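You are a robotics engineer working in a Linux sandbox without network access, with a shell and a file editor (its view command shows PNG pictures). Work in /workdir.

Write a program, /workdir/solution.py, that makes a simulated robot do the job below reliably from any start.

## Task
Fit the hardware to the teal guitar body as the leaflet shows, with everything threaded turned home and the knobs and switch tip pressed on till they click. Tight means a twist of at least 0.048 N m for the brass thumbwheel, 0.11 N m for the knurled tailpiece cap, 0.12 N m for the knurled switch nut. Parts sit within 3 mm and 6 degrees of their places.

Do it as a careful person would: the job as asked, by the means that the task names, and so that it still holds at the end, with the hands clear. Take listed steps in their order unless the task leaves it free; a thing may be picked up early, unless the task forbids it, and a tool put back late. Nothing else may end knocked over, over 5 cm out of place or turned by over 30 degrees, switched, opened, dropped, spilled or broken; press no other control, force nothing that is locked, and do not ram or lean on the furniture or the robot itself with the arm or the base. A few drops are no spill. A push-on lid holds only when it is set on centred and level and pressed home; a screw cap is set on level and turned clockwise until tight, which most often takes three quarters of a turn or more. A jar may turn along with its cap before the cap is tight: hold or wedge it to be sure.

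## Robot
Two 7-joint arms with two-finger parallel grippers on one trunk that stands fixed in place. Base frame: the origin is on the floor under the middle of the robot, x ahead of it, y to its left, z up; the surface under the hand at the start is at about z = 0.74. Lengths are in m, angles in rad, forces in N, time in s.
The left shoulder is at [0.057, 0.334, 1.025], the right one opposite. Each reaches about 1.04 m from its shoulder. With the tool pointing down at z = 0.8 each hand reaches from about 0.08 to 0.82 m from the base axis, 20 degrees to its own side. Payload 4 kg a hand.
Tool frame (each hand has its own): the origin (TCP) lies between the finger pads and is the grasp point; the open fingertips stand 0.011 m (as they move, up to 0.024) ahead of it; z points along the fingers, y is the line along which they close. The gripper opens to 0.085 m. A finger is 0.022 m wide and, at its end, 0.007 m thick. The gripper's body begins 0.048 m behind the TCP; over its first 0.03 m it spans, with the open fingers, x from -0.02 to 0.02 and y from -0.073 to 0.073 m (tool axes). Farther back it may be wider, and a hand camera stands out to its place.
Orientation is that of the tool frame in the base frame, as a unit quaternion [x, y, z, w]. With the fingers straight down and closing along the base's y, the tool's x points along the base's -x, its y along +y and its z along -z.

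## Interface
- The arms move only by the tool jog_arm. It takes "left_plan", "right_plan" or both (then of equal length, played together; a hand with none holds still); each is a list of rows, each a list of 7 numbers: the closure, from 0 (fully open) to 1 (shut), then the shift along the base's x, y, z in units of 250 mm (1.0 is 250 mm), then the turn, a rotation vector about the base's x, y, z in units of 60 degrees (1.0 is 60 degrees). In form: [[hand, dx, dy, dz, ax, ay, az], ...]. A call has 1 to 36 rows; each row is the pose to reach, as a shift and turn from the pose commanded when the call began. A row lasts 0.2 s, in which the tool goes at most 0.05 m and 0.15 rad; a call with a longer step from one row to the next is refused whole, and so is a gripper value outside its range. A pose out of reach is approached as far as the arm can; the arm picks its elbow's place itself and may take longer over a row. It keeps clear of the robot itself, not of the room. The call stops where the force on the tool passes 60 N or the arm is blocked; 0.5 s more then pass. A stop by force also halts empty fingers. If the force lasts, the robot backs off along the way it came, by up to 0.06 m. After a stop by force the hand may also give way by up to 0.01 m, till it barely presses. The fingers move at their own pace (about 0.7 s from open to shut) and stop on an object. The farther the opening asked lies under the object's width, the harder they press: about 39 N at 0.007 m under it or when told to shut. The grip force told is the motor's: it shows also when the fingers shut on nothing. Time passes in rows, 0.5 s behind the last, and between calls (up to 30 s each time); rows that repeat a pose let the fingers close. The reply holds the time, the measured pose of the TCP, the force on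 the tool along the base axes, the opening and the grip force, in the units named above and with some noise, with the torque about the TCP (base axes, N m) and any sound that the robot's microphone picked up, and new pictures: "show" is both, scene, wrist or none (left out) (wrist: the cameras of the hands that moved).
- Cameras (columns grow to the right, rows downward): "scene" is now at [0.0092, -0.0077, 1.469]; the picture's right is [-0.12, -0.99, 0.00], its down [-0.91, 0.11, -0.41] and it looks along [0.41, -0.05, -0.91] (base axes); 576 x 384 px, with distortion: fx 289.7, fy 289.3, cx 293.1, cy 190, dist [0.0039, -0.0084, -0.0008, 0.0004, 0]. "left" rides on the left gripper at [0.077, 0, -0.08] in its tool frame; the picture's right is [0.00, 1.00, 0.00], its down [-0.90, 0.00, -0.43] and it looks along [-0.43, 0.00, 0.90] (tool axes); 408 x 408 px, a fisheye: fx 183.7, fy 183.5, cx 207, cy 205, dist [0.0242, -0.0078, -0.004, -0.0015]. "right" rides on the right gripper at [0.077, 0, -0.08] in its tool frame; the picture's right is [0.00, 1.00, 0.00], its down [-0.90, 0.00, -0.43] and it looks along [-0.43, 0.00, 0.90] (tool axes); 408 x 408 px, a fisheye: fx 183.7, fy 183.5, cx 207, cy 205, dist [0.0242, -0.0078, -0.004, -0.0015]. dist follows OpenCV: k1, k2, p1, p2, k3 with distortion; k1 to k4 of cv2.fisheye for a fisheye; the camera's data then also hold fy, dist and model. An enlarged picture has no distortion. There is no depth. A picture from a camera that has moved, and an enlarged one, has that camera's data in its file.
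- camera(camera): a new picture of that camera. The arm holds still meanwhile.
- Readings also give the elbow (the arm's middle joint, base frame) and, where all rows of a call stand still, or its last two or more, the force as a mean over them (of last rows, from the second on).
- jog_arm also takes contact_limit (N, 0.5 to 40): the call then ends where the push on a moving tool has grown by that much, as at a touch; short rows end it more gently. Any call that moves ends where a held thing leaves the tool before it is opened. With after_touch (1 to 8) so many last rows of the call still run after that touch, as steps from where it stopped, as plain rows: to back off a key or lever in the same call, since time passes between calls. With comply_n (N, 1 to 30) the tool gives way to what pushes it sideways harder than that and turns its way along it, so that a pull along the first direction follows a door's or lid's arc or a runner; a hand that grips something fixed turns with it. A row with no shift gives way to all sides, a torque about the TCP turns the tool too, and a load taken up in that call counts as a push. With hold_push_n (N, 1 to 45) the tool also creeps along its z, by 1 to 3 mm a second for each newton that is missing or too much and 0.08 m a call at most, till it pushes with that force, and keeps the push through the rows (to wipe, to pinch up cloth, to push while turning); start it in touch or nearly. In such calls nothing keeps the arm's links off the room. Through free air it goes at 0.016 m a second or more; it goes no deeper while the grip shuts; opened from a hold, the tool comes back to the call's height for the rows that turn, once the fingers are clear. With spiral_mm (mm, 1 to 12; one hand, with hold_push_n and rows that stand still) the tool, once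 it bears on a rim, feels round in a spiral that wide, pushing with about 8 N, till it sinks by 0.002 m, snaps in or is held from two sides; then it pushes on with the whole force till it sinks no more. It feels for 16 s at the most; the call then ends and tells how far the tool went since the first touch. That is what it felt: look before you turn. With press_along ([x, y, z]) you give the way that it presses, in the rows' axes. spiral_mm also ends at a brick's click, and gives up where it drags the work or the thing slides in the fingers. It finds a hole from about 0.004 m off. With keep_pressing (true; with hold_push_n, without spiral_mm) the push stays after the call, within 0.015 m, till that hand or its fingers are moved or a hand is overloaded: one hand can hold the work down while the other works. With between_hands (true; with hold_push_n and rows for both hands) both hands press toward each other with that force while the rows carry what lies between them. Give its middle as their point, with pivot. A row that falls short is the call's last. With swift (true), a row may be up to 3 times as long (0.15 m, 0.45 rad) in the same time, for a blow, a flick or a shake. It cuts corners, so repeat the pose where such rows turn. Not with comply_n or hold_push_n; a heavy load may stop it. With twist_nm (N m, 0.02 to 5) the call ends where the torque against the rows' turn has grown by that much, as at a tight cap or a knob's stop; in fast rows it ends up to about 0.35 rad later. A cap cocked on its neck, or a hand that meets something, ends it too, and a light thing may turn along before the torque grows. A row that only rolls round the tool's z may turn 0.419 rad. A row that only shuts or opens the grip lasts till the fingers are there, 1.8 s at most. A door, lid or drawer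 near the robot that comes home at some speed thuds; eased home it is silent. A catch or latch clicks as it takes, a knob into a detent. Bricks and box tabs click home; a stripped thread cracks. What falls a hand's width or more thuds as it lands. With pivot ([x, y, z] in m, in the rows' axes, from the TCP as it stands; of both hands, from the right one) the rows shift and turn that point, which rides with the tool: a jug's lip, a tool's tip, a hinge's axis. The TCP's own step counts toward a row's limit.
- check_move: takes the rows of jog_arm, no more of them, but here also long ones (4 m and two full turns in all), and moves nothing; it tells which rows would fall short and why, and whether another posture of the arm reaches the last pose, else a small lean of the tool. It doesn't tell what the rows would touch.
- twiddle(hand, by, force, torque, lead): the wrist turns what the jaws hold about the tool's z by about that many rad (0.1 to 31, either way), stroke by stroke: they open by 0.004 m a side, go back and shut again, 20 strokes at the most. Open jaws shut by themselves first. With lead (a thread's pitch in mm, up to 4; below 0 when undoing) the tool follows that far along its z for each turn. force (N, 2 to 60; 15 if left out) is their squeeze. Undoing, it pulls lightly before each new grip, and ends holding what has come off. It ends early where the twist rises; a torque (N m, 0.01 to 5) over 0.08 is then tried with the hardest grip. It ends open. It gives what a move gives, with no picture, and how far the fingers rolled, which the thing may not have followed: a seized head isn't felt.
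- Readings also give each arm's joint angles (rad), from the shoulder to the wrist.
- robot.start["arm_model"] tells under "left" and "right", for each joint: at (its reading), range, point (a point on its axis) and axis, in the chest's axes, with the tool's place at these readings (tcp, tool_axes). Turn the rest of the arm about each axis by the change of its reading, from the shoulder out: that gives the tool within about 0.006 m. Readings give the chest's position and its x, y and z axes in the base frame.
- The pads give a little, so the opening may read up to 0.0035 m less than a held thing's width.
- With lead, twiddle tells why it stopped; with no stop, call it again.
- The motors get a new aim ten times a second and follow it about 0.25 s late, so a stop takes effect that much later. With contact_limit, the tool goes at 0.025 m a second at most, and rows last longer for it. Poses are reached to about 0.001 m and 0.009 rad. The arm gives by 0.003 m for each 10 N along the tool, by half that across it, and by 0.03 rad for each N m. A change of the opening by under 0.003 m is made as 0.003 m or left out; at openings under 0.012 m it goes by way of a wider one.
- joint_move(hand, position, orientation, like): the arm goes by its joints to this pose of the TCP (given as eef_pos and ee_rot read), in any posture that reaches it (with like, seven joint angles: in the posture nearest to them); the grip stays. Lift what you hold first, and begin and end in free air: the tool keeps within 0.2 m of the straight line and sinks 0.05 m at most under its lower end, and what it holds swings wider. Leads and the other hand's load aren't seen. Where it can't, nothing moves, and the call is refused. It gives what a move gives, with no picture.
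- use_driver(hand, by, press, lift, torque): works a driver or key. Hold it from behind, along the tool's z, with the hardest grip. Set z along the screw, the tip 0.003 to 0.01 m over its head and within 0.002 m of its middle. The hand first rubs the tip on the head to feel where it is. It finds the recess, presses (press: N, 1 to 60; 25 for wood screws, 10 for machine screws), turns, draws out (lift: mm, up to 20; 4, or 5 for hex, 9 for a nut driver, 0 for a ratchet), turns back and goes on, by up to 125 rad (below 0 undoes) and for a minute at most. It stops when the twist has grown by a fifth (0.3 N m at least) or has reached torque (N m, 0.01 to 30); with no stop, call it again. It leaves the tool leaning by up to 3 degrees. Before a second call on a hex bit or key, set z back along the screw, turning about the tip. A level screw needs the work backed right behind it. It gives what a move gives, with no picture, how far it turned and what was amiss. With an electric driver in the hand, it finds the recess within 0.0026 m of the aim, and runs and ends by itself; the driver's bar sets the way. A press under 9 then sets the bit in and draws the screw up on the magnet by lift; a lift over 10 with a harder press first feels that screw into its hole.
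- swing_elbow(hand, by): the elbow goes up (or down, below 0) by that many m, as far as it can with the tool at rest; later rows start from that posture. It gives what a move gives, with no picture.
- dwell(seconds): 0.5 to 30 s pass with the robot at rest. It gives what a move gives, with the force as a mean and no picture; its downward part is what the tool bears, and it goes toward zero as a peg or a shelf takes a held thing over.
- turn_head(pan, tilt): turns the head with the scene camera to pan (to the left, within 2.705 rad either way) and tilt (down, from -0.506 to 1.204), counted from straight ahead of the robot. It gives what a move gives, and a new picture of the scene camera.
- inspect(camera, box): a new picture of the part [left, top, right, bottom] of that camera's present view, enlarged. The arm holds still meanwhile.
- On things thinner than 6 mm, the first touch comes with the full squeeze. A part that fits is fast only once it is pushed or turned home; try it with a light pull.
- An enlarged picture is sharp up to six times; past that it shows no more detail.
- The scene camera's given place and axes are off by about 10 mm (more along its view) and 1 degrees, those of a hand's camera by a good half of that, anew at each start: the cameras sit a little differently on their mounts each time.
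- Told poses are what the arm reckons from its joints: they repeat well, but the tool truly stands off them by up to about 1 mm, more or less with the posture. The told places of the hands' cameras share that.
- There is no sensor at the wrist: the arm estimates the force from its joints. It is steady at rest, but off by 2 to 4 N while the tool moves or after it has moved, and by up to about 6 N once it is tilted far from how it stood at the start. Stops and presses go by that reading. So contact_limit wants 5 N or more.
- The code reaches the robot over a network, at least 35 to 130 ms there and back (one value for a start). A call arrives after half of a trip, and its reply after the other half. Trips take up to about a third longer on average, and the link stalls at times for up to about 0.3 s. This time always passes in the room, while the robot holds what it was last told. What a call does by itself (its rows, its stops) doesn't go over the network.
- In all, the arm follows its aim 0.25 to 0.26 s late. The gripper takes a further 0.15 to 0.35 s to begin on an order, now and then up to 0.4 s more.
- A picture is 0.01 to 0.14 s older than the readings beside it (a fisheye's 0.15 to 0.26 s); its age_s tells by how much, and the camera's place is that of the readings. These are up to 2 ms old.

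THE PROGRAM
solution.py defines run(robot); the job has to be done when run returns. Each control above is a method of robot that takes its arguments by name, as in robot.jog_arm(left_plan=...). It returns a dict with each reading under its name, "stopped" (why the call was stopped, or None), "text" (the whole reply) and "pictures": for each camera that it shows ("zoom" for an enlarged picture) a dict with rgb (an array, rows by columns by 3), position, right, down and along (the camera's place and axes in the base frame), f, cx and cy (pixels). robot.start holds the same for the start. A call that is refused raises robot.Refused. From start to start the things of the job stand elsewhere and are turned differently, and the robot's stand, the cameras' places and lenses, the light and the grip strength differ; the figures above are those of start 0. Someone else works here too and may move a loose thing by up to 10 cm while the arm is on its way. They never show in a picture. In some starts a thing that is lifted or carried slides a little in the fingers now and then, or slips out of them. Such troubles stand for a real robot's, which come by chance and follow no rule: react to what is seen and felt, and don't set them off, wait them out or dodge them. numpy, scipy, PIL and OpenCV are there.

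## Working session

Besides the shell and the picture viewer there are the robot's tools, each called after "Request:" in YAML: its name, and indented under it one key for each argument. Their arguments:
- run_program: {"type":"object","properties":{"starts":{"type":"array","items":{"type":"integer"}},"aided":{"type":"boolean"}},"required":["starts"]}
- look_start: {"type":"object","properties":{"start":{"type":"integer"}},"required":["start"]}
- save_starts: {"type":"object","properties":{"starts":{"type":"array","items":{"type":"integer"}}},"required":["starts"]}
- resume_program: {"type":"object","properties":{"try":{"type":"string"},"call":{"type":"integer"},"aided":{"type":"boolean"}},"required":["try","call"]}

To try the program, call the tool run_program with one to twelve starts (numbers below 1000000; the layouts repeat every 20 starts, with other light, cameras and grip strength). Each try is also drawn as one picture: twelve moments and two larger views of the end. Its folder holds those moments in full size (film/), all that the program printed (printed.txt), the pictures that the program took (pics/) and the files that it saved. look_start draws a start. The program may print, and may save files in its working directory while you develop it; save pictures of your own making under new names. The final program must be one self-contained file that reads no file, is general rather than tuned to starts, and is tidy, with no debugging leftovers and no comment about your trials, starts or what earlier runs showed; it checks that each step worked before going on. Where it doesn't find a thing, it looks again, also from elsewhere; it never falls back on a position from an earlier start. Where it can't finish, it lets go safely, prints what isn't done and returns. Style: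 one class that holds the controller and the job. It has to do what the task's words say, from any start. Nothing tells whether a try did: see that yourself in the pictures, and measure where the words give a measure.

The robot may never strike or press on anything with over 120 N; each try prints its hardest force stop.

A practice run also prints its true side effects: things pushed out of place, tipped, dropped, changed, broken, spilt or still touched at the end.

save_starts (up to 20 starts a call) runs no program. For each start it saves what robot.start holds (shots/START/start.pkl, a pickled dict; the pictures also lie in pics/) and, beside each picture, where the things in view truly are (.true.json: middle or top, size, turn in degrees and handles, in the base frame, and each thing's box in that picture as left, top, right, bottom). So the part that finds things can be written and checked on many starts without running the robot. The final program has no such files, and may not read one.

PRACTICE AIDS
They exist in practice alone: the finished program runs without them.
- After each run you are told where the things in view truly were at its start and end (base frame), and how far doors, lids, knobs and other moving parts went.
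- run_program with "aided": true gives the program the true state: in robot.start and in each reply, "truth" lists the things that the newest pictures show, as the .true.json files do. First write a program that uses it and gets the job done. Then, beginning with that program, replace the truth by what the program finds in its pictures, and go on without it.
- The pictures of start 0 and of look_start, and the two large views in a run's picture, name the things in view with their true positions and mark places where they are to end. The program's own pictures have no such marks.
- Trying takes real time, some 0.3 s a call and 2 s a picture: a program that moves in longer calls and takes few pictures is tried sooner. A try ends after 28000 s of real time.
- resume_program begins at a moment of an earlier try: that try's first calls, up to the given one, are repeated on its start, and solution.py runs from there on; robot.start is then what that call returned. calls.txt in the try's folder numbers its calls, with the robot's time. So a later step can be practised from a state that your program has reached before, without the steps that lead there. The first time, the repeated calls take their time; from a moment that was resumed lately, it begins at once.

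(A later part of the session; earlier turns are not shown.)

View /tmp/o.png

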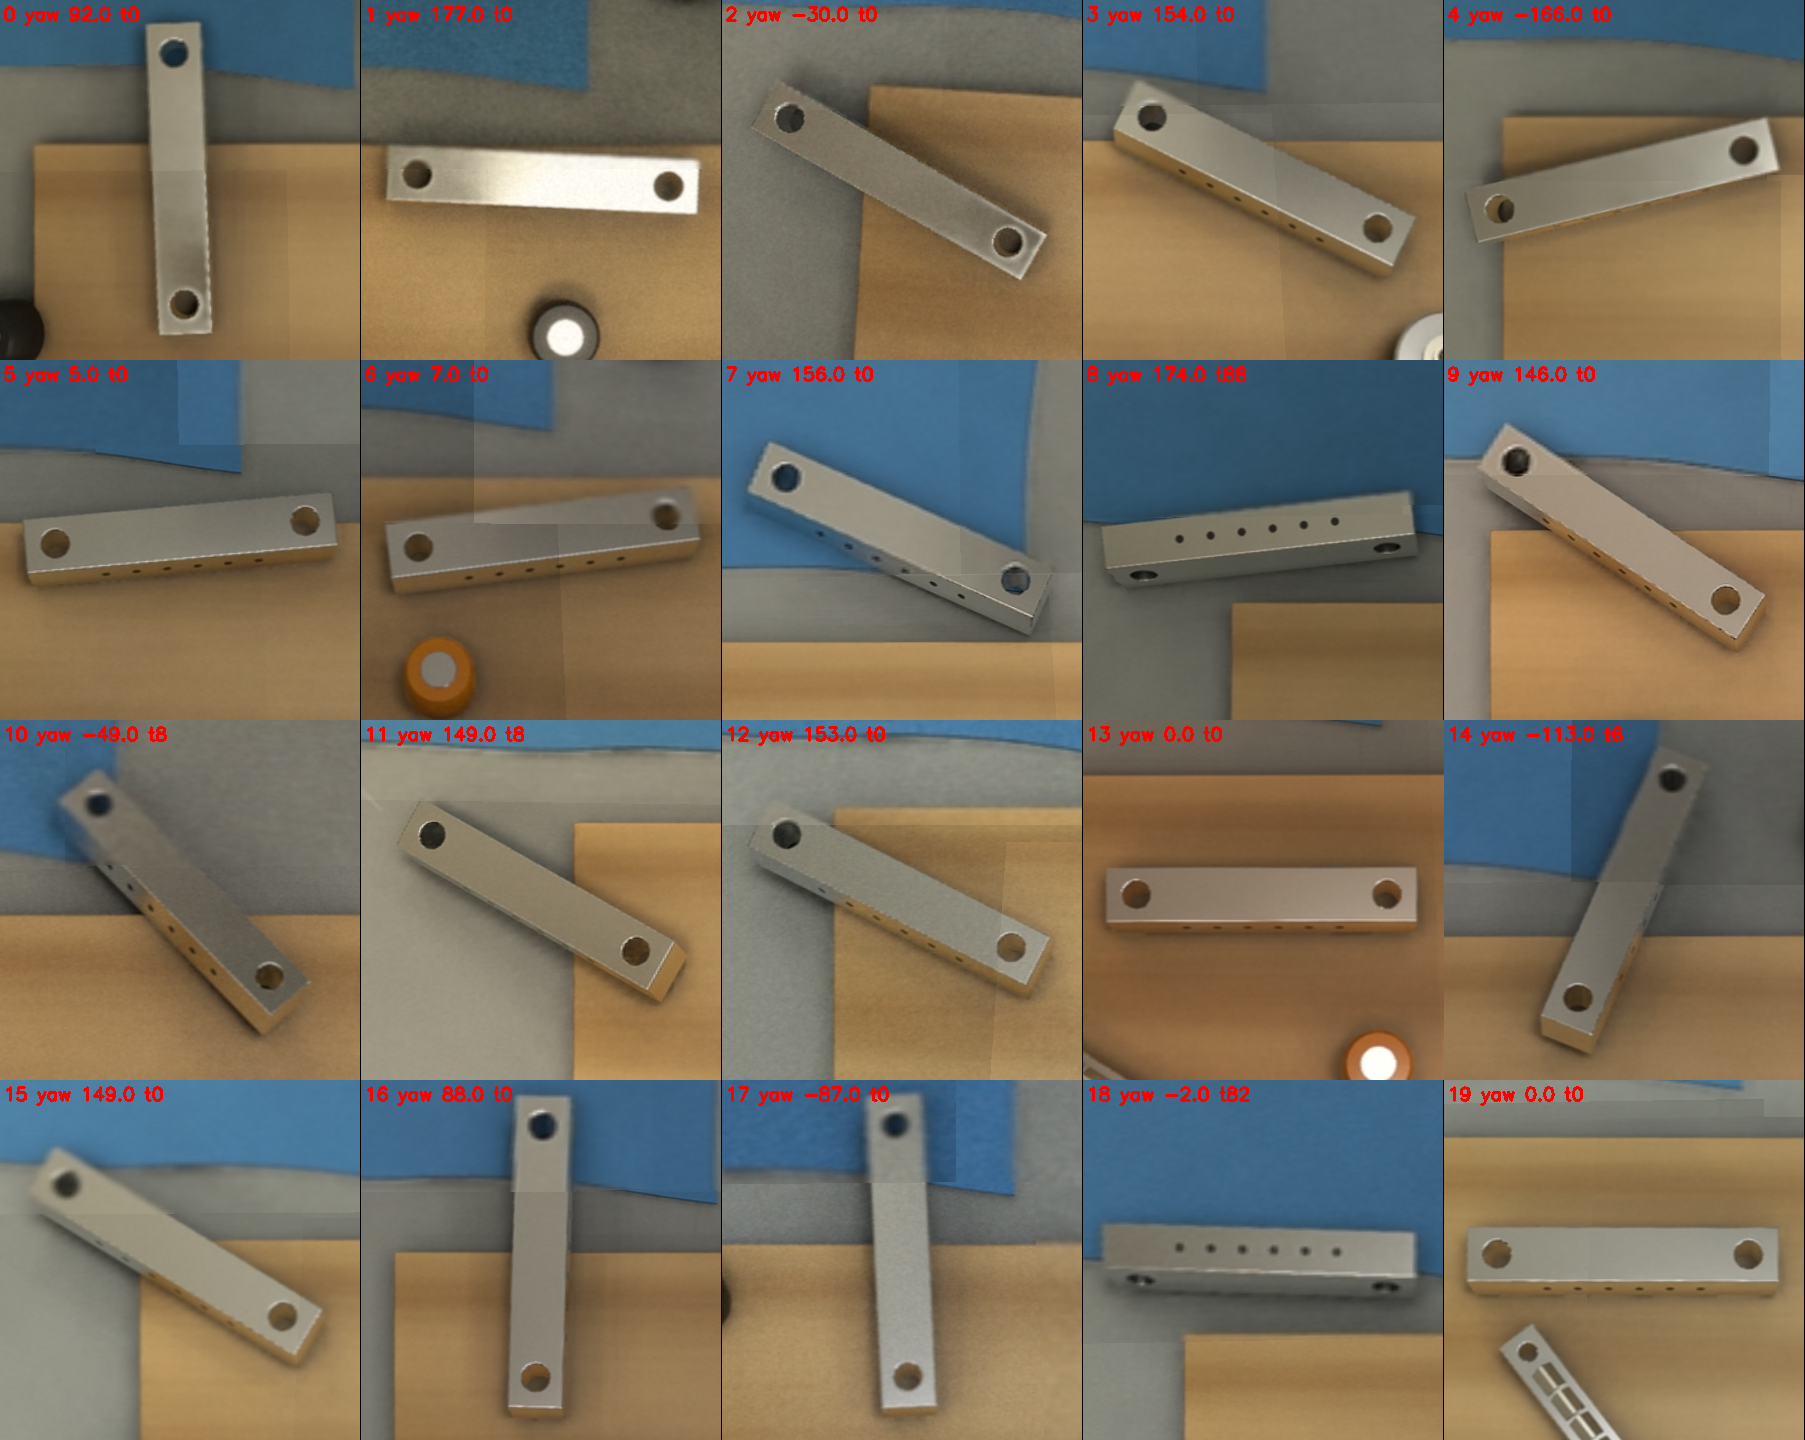

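```bash
cd /workdir && grep -v -e '->' runs/015_start0/log.txt | tail -14 | cut -c1-420; echo; grep -v -e '->' runs/015_start16/log.txt | tail -16 | cut -c1-420; echo; grep -v -e '->' runs/015_start3/log.txt | cut -c1-420; tail -25 runs/015_start14/log.txt
```

```text
[37s 111r] target [-0.14  0.82 -0.48] fit 0.78
[38s 114r] over entry [ 0.47  0.77 -0.41  0.05  0.11  0.06]
[39s 116r]   corrected [ 0.05 -0.7  -0.22  0.05  0.11  0.06]
[40s 118r]   corrected [-0.37  0.43 -0.22  0.05  0.11  0.06]
[42s 121r] lowered: foot at 19.32 wanted 3.00 [0.02 0.58 0.01 0.01 0.01 0.01] ('z 826.23', array([-1.2, -0.4,  1.1]), array([-0.03, -0.39,  0.14]), 'w 18.0', 26.1)
[60s 178r] spiral 1.02 [ 7.03 -5.41  2.02  0.2  -1.02  4.08] ('z 807.93', array([-8.4,  1.6, 10.3]), array([ 0.09, -0.08, -0.01]), 'w 17.5', 25.2) []
[61s 184r] lowered again 0.92 ('z 807.83', array([-7.2,  3. , 11.8]), array([-0.03,  0.11, -0.11]), 'w 17.5', 24.8)
[72s 208r] twiddle 0.07 1.12 [ 7.59 -5.16] yaw 0.13 -0.97 ('z 808.03', array([ 0.6, -0.3,  1.3]), array([0.12, 0.06, 0.06]), 'w 27.1', 0.0) ['fingers rolled: 0.14', 'strokes: 2', 'stopped: the twist at the wrist rose to the torque asked for']
[144s 359r] twiddle 0.10 1.22 [ 5.51 -5.52] yaw 2.22 2.87 ('z 808.13', array([-0.7,  0.3,  0.6]), array([ 0.  , -0.23,  0.  ]), 'w 26.9', 0.1) ['fingers rolled: 16.755', 'strokes: 7']
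[215s 495r] twiddle 0.10 0.82 [ 4.35 -5.84] yaw 1.02 -1.28 ('z 807.73', array([-1.8,  0.5, -0.8]), array([-0.06, -0.37,  0.13]), 'w 25.9', 0.1) ['fingers rolled: 7.906', 'strokes: 8', 'stopped: the twist at the wrist rose to the torque asked for']
[227s 523r] twiddle 0.14 0.92 [ 3.45 -6.71] yaw 0.85 -1.15 ('z 807.83', array([-0.6, -0.8, -0.8]), array([ 0.3 , -0.17,  0.2 ]), 'w 25.9', 0.1) ['fingers rolled: 0.035', 'strokes: 2', 'stopped: the twist at the wrist rose to the torque asked for']
[238s 548r] twiddle 0.20 0.72 [ 2.74 -7.53] yaw 0.61 -0.96 ('z 807.63', array([-0.1,  1.1,  0.5]), array([-0.11, -0.04,  0.19]), 'w 25.9', 0.0) ['fingers rolled: 0.035', 'strokes: 2', 'stopped: the twist at the wrist rose to the torque asked for']
[250s 571r] twiddle 0.30 0.62 [ 2.57 -7.68] yaw 0.50 -0.87 ('z 807.53', array([0.6, 0.5, 0.3]), array([0.05, 0.03, 0.09]), 'w 26.4', 0.0) ['fingers rolled: 0.035', 'strokes: 2', 'stopped: the twist at the wrist rose to the torque asked for']
[258s 583r] ended at [ 0.05  0.19 -1.07 -0.46  1.12  0.  ] fit 0.27

[72s 202r] gripped 15.20 24.40 [-0.1  -0.03  0.3   0.01 -0.11 -0.  ] [ 1.   0.5 -0.8]
[73s 206r] lifted 15.20 24.00
[80s 227r] target [-0.18 -0.17 -0.02] 0.01 fit 0.92 yaw -0.79
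[82s 234r] in hand [-0.04  0.   19.41] [ 0.15 -0.02 -0.03] [0.02 0.07 0.  ] fit 0.96 w 15.20
[82s 234r] target [-0.09  0.08  0.18] fit 0.88
[84s 237r] over entry [ 0.56 -0.34  0.31  0.02  0.21 -0.14]
[84s 239r]   corrected [-0.5   0.01  0.01  0.2  -0.24  0.37]
[85s 241r]   corrected [-0.29  0.37 -0.09 -0.47 -0.08 -0.14]
[87s 245r] lowered: foot at 22.69 wanted 16.70 [ 0.11 -0.51 -0.02  0.09 -0.01  0.05] ('z 831.90', array([ 1.6,  0.5, -1.7]), array([-0.07,  0.2 ,  0.1 ]), 'w 15.2', 24.3)
[148s 372r] twiddle 0.15 20.19 [-0.59 -0.48] yaw 2.70 2.96 ('z 829.40', array([-1. ,  0.2, -0.3]), array([-0.04, -0.3 , -0.1 ]), 'w 24.4', 0.1) ['fingers rolled: 15.359', 'strokes: 6']
[209s 491r] twiddle 0.15 18.59 [-0.51 -0.41] yaw -1.06 0.80 ('z 827.80', array([0.1, 0.6, 2.5]), array([-0.17, -0.03,  0.07]), 'w 24.4', 0.0) ['fingers rolled: 9.669', 'strokes: 6', 'stopped: the twist at the wrist rose to the torque asked for']
[257s 584r] twiddle 0.20 18.59 [-0.51 -0.55] yaw -1.80 1.40 ('z 827.80', array([-1.6,  2.4,  0.4]), array([-0.49, -0.24,  0.07]), 'w 24.4', 0.0) ['fingers rolled: 4.119', 'strokes: 7', 'stopped: the twist at the wrist rose to the torque asked for']
[324s 703r] twiddle 0.30 18.09 [-0.44 -0.2 ] yaw -0.51 0.33 ('z 827.30', array([ 0.7,  0.2, -0.2]), array([-0.18,  0.05, -0.01]), 'w 24.4', 0.1) ['fingers rolled: 8.151', 'strokes: 8']
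[384s 824r] twiddle 0.30 18.39 [0.55 0.79] yaw -1.74 1.33 ('z 827.60', array([-0.8, -0.1, -1. ]), array([-0.05, -0.23, -0.08]), 'w 24.8', 0.0) ['fingers rolled: 7.505', 'strokes: 7']
[465s 981r] twiddle 0.30 18.09 [-0.44 -0.2 ] yaw -2.33 1.82 ('z 827.30', array([-0.3,  1.2,  0.9]), array([-0.16,  0.01, -0.18]), 'w 24.8', 0.0) ['fingers rolled: 10.036', 'strokes: 9']
[474s 996r] ended at [  0.24   0.51   0.51   0.28   0.5  -59.69] fit 0.89

[12s 16r] ===== switch washer
[19s 45r] examined switch washer [ 384.44 -190.1   754.61] [-0.33 -0.01 -0.07] tilt 0.00 fit 0.92
[22s 56r] hover [-0.1   0.17 -0.02] fit 0.91 0.95 yaw 0.52 cost 0.00 (40, 30)
[24s 58r] down -0.03 [ 0.05 -0.59  0.03  0.06 -0.22  0.2 ]
[25s 66r] gripped 22.80 0.30 [ 0.31  0.87  0.4  -0.14  0.08  0.  ] [ 0.6 -0.6  0.5]
[26s 69r] lifted 22.40 0.00
[33s 90r] target [-0.21 -0.22  0.16] 0.19 fit 0.84 yaw 1.57
[36s 103r] in hand [-0.3  0.  22.5] [ 0.42 -0.14  0.04] [ 0.   -0.04 -0.  ] fit 0.21 w 22.40
[36s 104r] target [-0.02 -0.04  0.11] fit 0.86
[38s 106r] over entry [ 0.6  -0.19  0.71  0.41 -0.14  0.1 ]
[39s 107r]   corrected [-0.31  0.3  -1.29 -0.16  0.1   0.11]
[40s 108r]   corrected [-0.4   0.3   1.31 -0.16  0.1   0.11]
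[42s 112r] lowered: foot at 1.69 wanted 2.49 [ 0.29  0.01 -2.2   0.08 -0.46  0.11] ('z 807.78', array([ 1. , -0.1,  1.9]), array([0.01, 0.1 , 0.16]), 'w 22.4', 0.0)
[50s 134r] ended at [-0.01  0.27  0.36  2.68 -2.86 59.66] fit 0.32
[50s 134r] ===== switch nut
[58s 150r] examined switch nut [ 384.31 -245.16  756.82] [-0.47 -0.13 -0.05] tilt 0.00 fit 0.90
[61s 158r] hover [ 0.01  0.16 -0.3 ] fit 0.88 0.92 yaw 0.26 cost 0.00 (29.4, 19.4)
[63s 161r] down 0.13 [ 0.24 -0.02 -0.14  0.04 -0.34 -0.06]
[64s 165r] gripped 19.60 27.40 [-0.  -0.  -0.1  0.   0.   0. ] [-1.4  0.6 -0.7]
[65s 168r] lifted 19.60 27.30
[74s 190r] target [ 0.17  0.1  -0.  ] -0.15 fit 0.87 yaw 2.37
[76s 198r] in hand [-0.1   0.   23.55] [-0.49  0.    0.21] [ 0.04 -0.28  0.  ] fit 0.89 w 19.60
[76s 198r] target [-0.19 -0.1   0.15] fit 0.89
[79s 202r] over entry [-0.14 -0.54 -0.23 -0.09 -0.25 -0.15]
[79s 204r]   corrected [-0.35 -0.04 -0.43 -0.09 -0.25 -0.15]
[80s 205r]   corrected [-0.78  1.37  0.27  0.19  0.13  0.21]
[81s 209r] lowered: foot at 7.43 wanted 2.00 [ 0.99 -1.12 -0.2   0.05  0.03  0.06] ('z 816.89', array([-0.5, -0.5, -1.1]), array([-0.09,  0.03,  0.1 ]), 'w 18.9', 24.8)
[99s 259r] spiral -0.57 [-3.06  6.73  2.58 -0.4   0.49 -1.64] ('z 808.89', array([-3.9,  4.1,  5.2]), array([-0.19,  0.15,  0.  ]), 'w 18.4', 24.8) []
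[100s 263r] lowered again -0.57 ('z 808.89', array([-0.3, -0.2, -0.1]), array([-0.16,  0.  ,  0.01]), 'w 18.4', 25.5)
[170s 401r] twiddle 0.15 -1.97 [-4.76  7.01] yaw -1.56 -1.93 ('z 807.49', array([-0.6,  0.2, -0.1]), array([-0.01, -0.15,  0.02]), 'w 28.4', 0.2) ['fingers rolled: 10.193', 'strokes: 9']
[232s 515r] twiddle 0.15 -1.87 [-4.83  6.94] yaw 0.19 -0.57 ('z 807.59', array([ 0.2,  0.5, -1.2]), array([-0.15,  0.07,  0.06]), 'w 28.1', 0.1) ['fingers rolled: 4.643', 'strokes: 7']
[300s 625r] twiddle 0.15 -1.67 [-4.61  6.16] yaw 0.85 -0.06 ('z 807.79', array([ 0.1,  1.8, -0.1]), array([-0.27, -0.13, -0.02]), 'w 29.6', 0.0) ['fingers rolled: 4.712', 'strokes: 9']
[309s 640r] ended at [  0.17   0.31   0.16   4.11   1.31 119.32] fit 0.20
[56s 85r]   fix 2 [-0.34 -0.23  0.26  0.11 -0.23 -0.34] [ 0.22 -0.46 -0.58]
[57s 86r]   fix 2 [-0.34 -0.33  0.46  0.11 -0.23 -0.34] [-0.12 -0.8  -0.12]
[58s 87r]   fix 2 [ 0.76  0.67 -0.84  0.11 -0.23 -0.34] [ 0.64 -0.13 -0.96]
[59s 89r]   down [ 0.46  0.57 -0.74  0.11 -0.23 -0.34]
[60s 91r] arrive [ 0.47 -0.37 -0.04  0.46 -0.08 -0.34]
[62s 92r]   rested [ 0.67 -0.47  0.06  0.46 -0.08 -0.34]
[63s 94r]   lower [ 0.67 -0.97 -0.54  0.46 -0.08 -0.34]
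[64s 96r]   fix 0 [-0.73  0.53 -0.54 -0.11 -0.01  0.11] [-0.07 -0.45 -1.08]
[65s 96r]   fix 0 [ 0.87  0.33  0.66 -0.11 -0.12  0.11] [ 0.8  -0.12 -0.42]
[66s 97r]   fix 0 [-0.43 -0.57 -0.64 -0.11 -0.01  0.11] [ 0.37 -0.69 -1.06]
[67s 99r]   down [-0.33 -0.47 -0.04 -0.11 -0.12  0.11]
[68s 100r] arrive [-0.08 -0.6  -0.64  0.02 -0.11 -0.09]
[69s 101r]   rested [-0.08 -0.7  -0.54  0.02 -0.11 -0.2 ]
[71s 104r]   lower [ 0.22 -0.6  -0.24  0.02 -0.11 -0.2 ]
[71s 105r]   fix 1 [ 0.22 -0.7  -0.04  0.02 -0.11 -0.2 ] [ 0.34 -1.01 -0.16]
[72s 106r]   fix 1 [ 0.52  0.3  -0.94  0.02 -0.11 -0.2 ] [ 0.75 -0.36 -1.08]
[73s 107r]   fix 1 [-0.28  0.4  -0.04  0.08  0.24  0.15] [ 0.21 -0.11 -0.65]
[74s 108r]   down [-0.28  0.5   0.16  0.08  0.24  0.03]
[76s 110r] arrive [ 0.44 -0.54 -0.44  0.    0.   -0.38]
[77s 112r]   rested [ 0.14 -0.24 -0.44  0.    0.   -0.27]
[78s 113r]   lower [ 0.24 -0.04 -1.04  0.    0.   -0.27]
[79s 114r]   fix 2 [ 0.24 -0.14  0.06  0.    0.   -0.27] [ 0.47 -0.19 -0.98]
[80s 115r]   fix 2 [ 0.24 -0.14 -0.04  0.    0.   -0.27] [ 0.71 -0.33 -1.02]
[81s 117r]   fix 2 [ 0.24 -0.14 -0.04  0.    0.   -0.27] [ 0.95 -0.48 -1.06]
[82s 118r]   down [-0.46 -0.24  0.06  0.    0.   -0.27]
```

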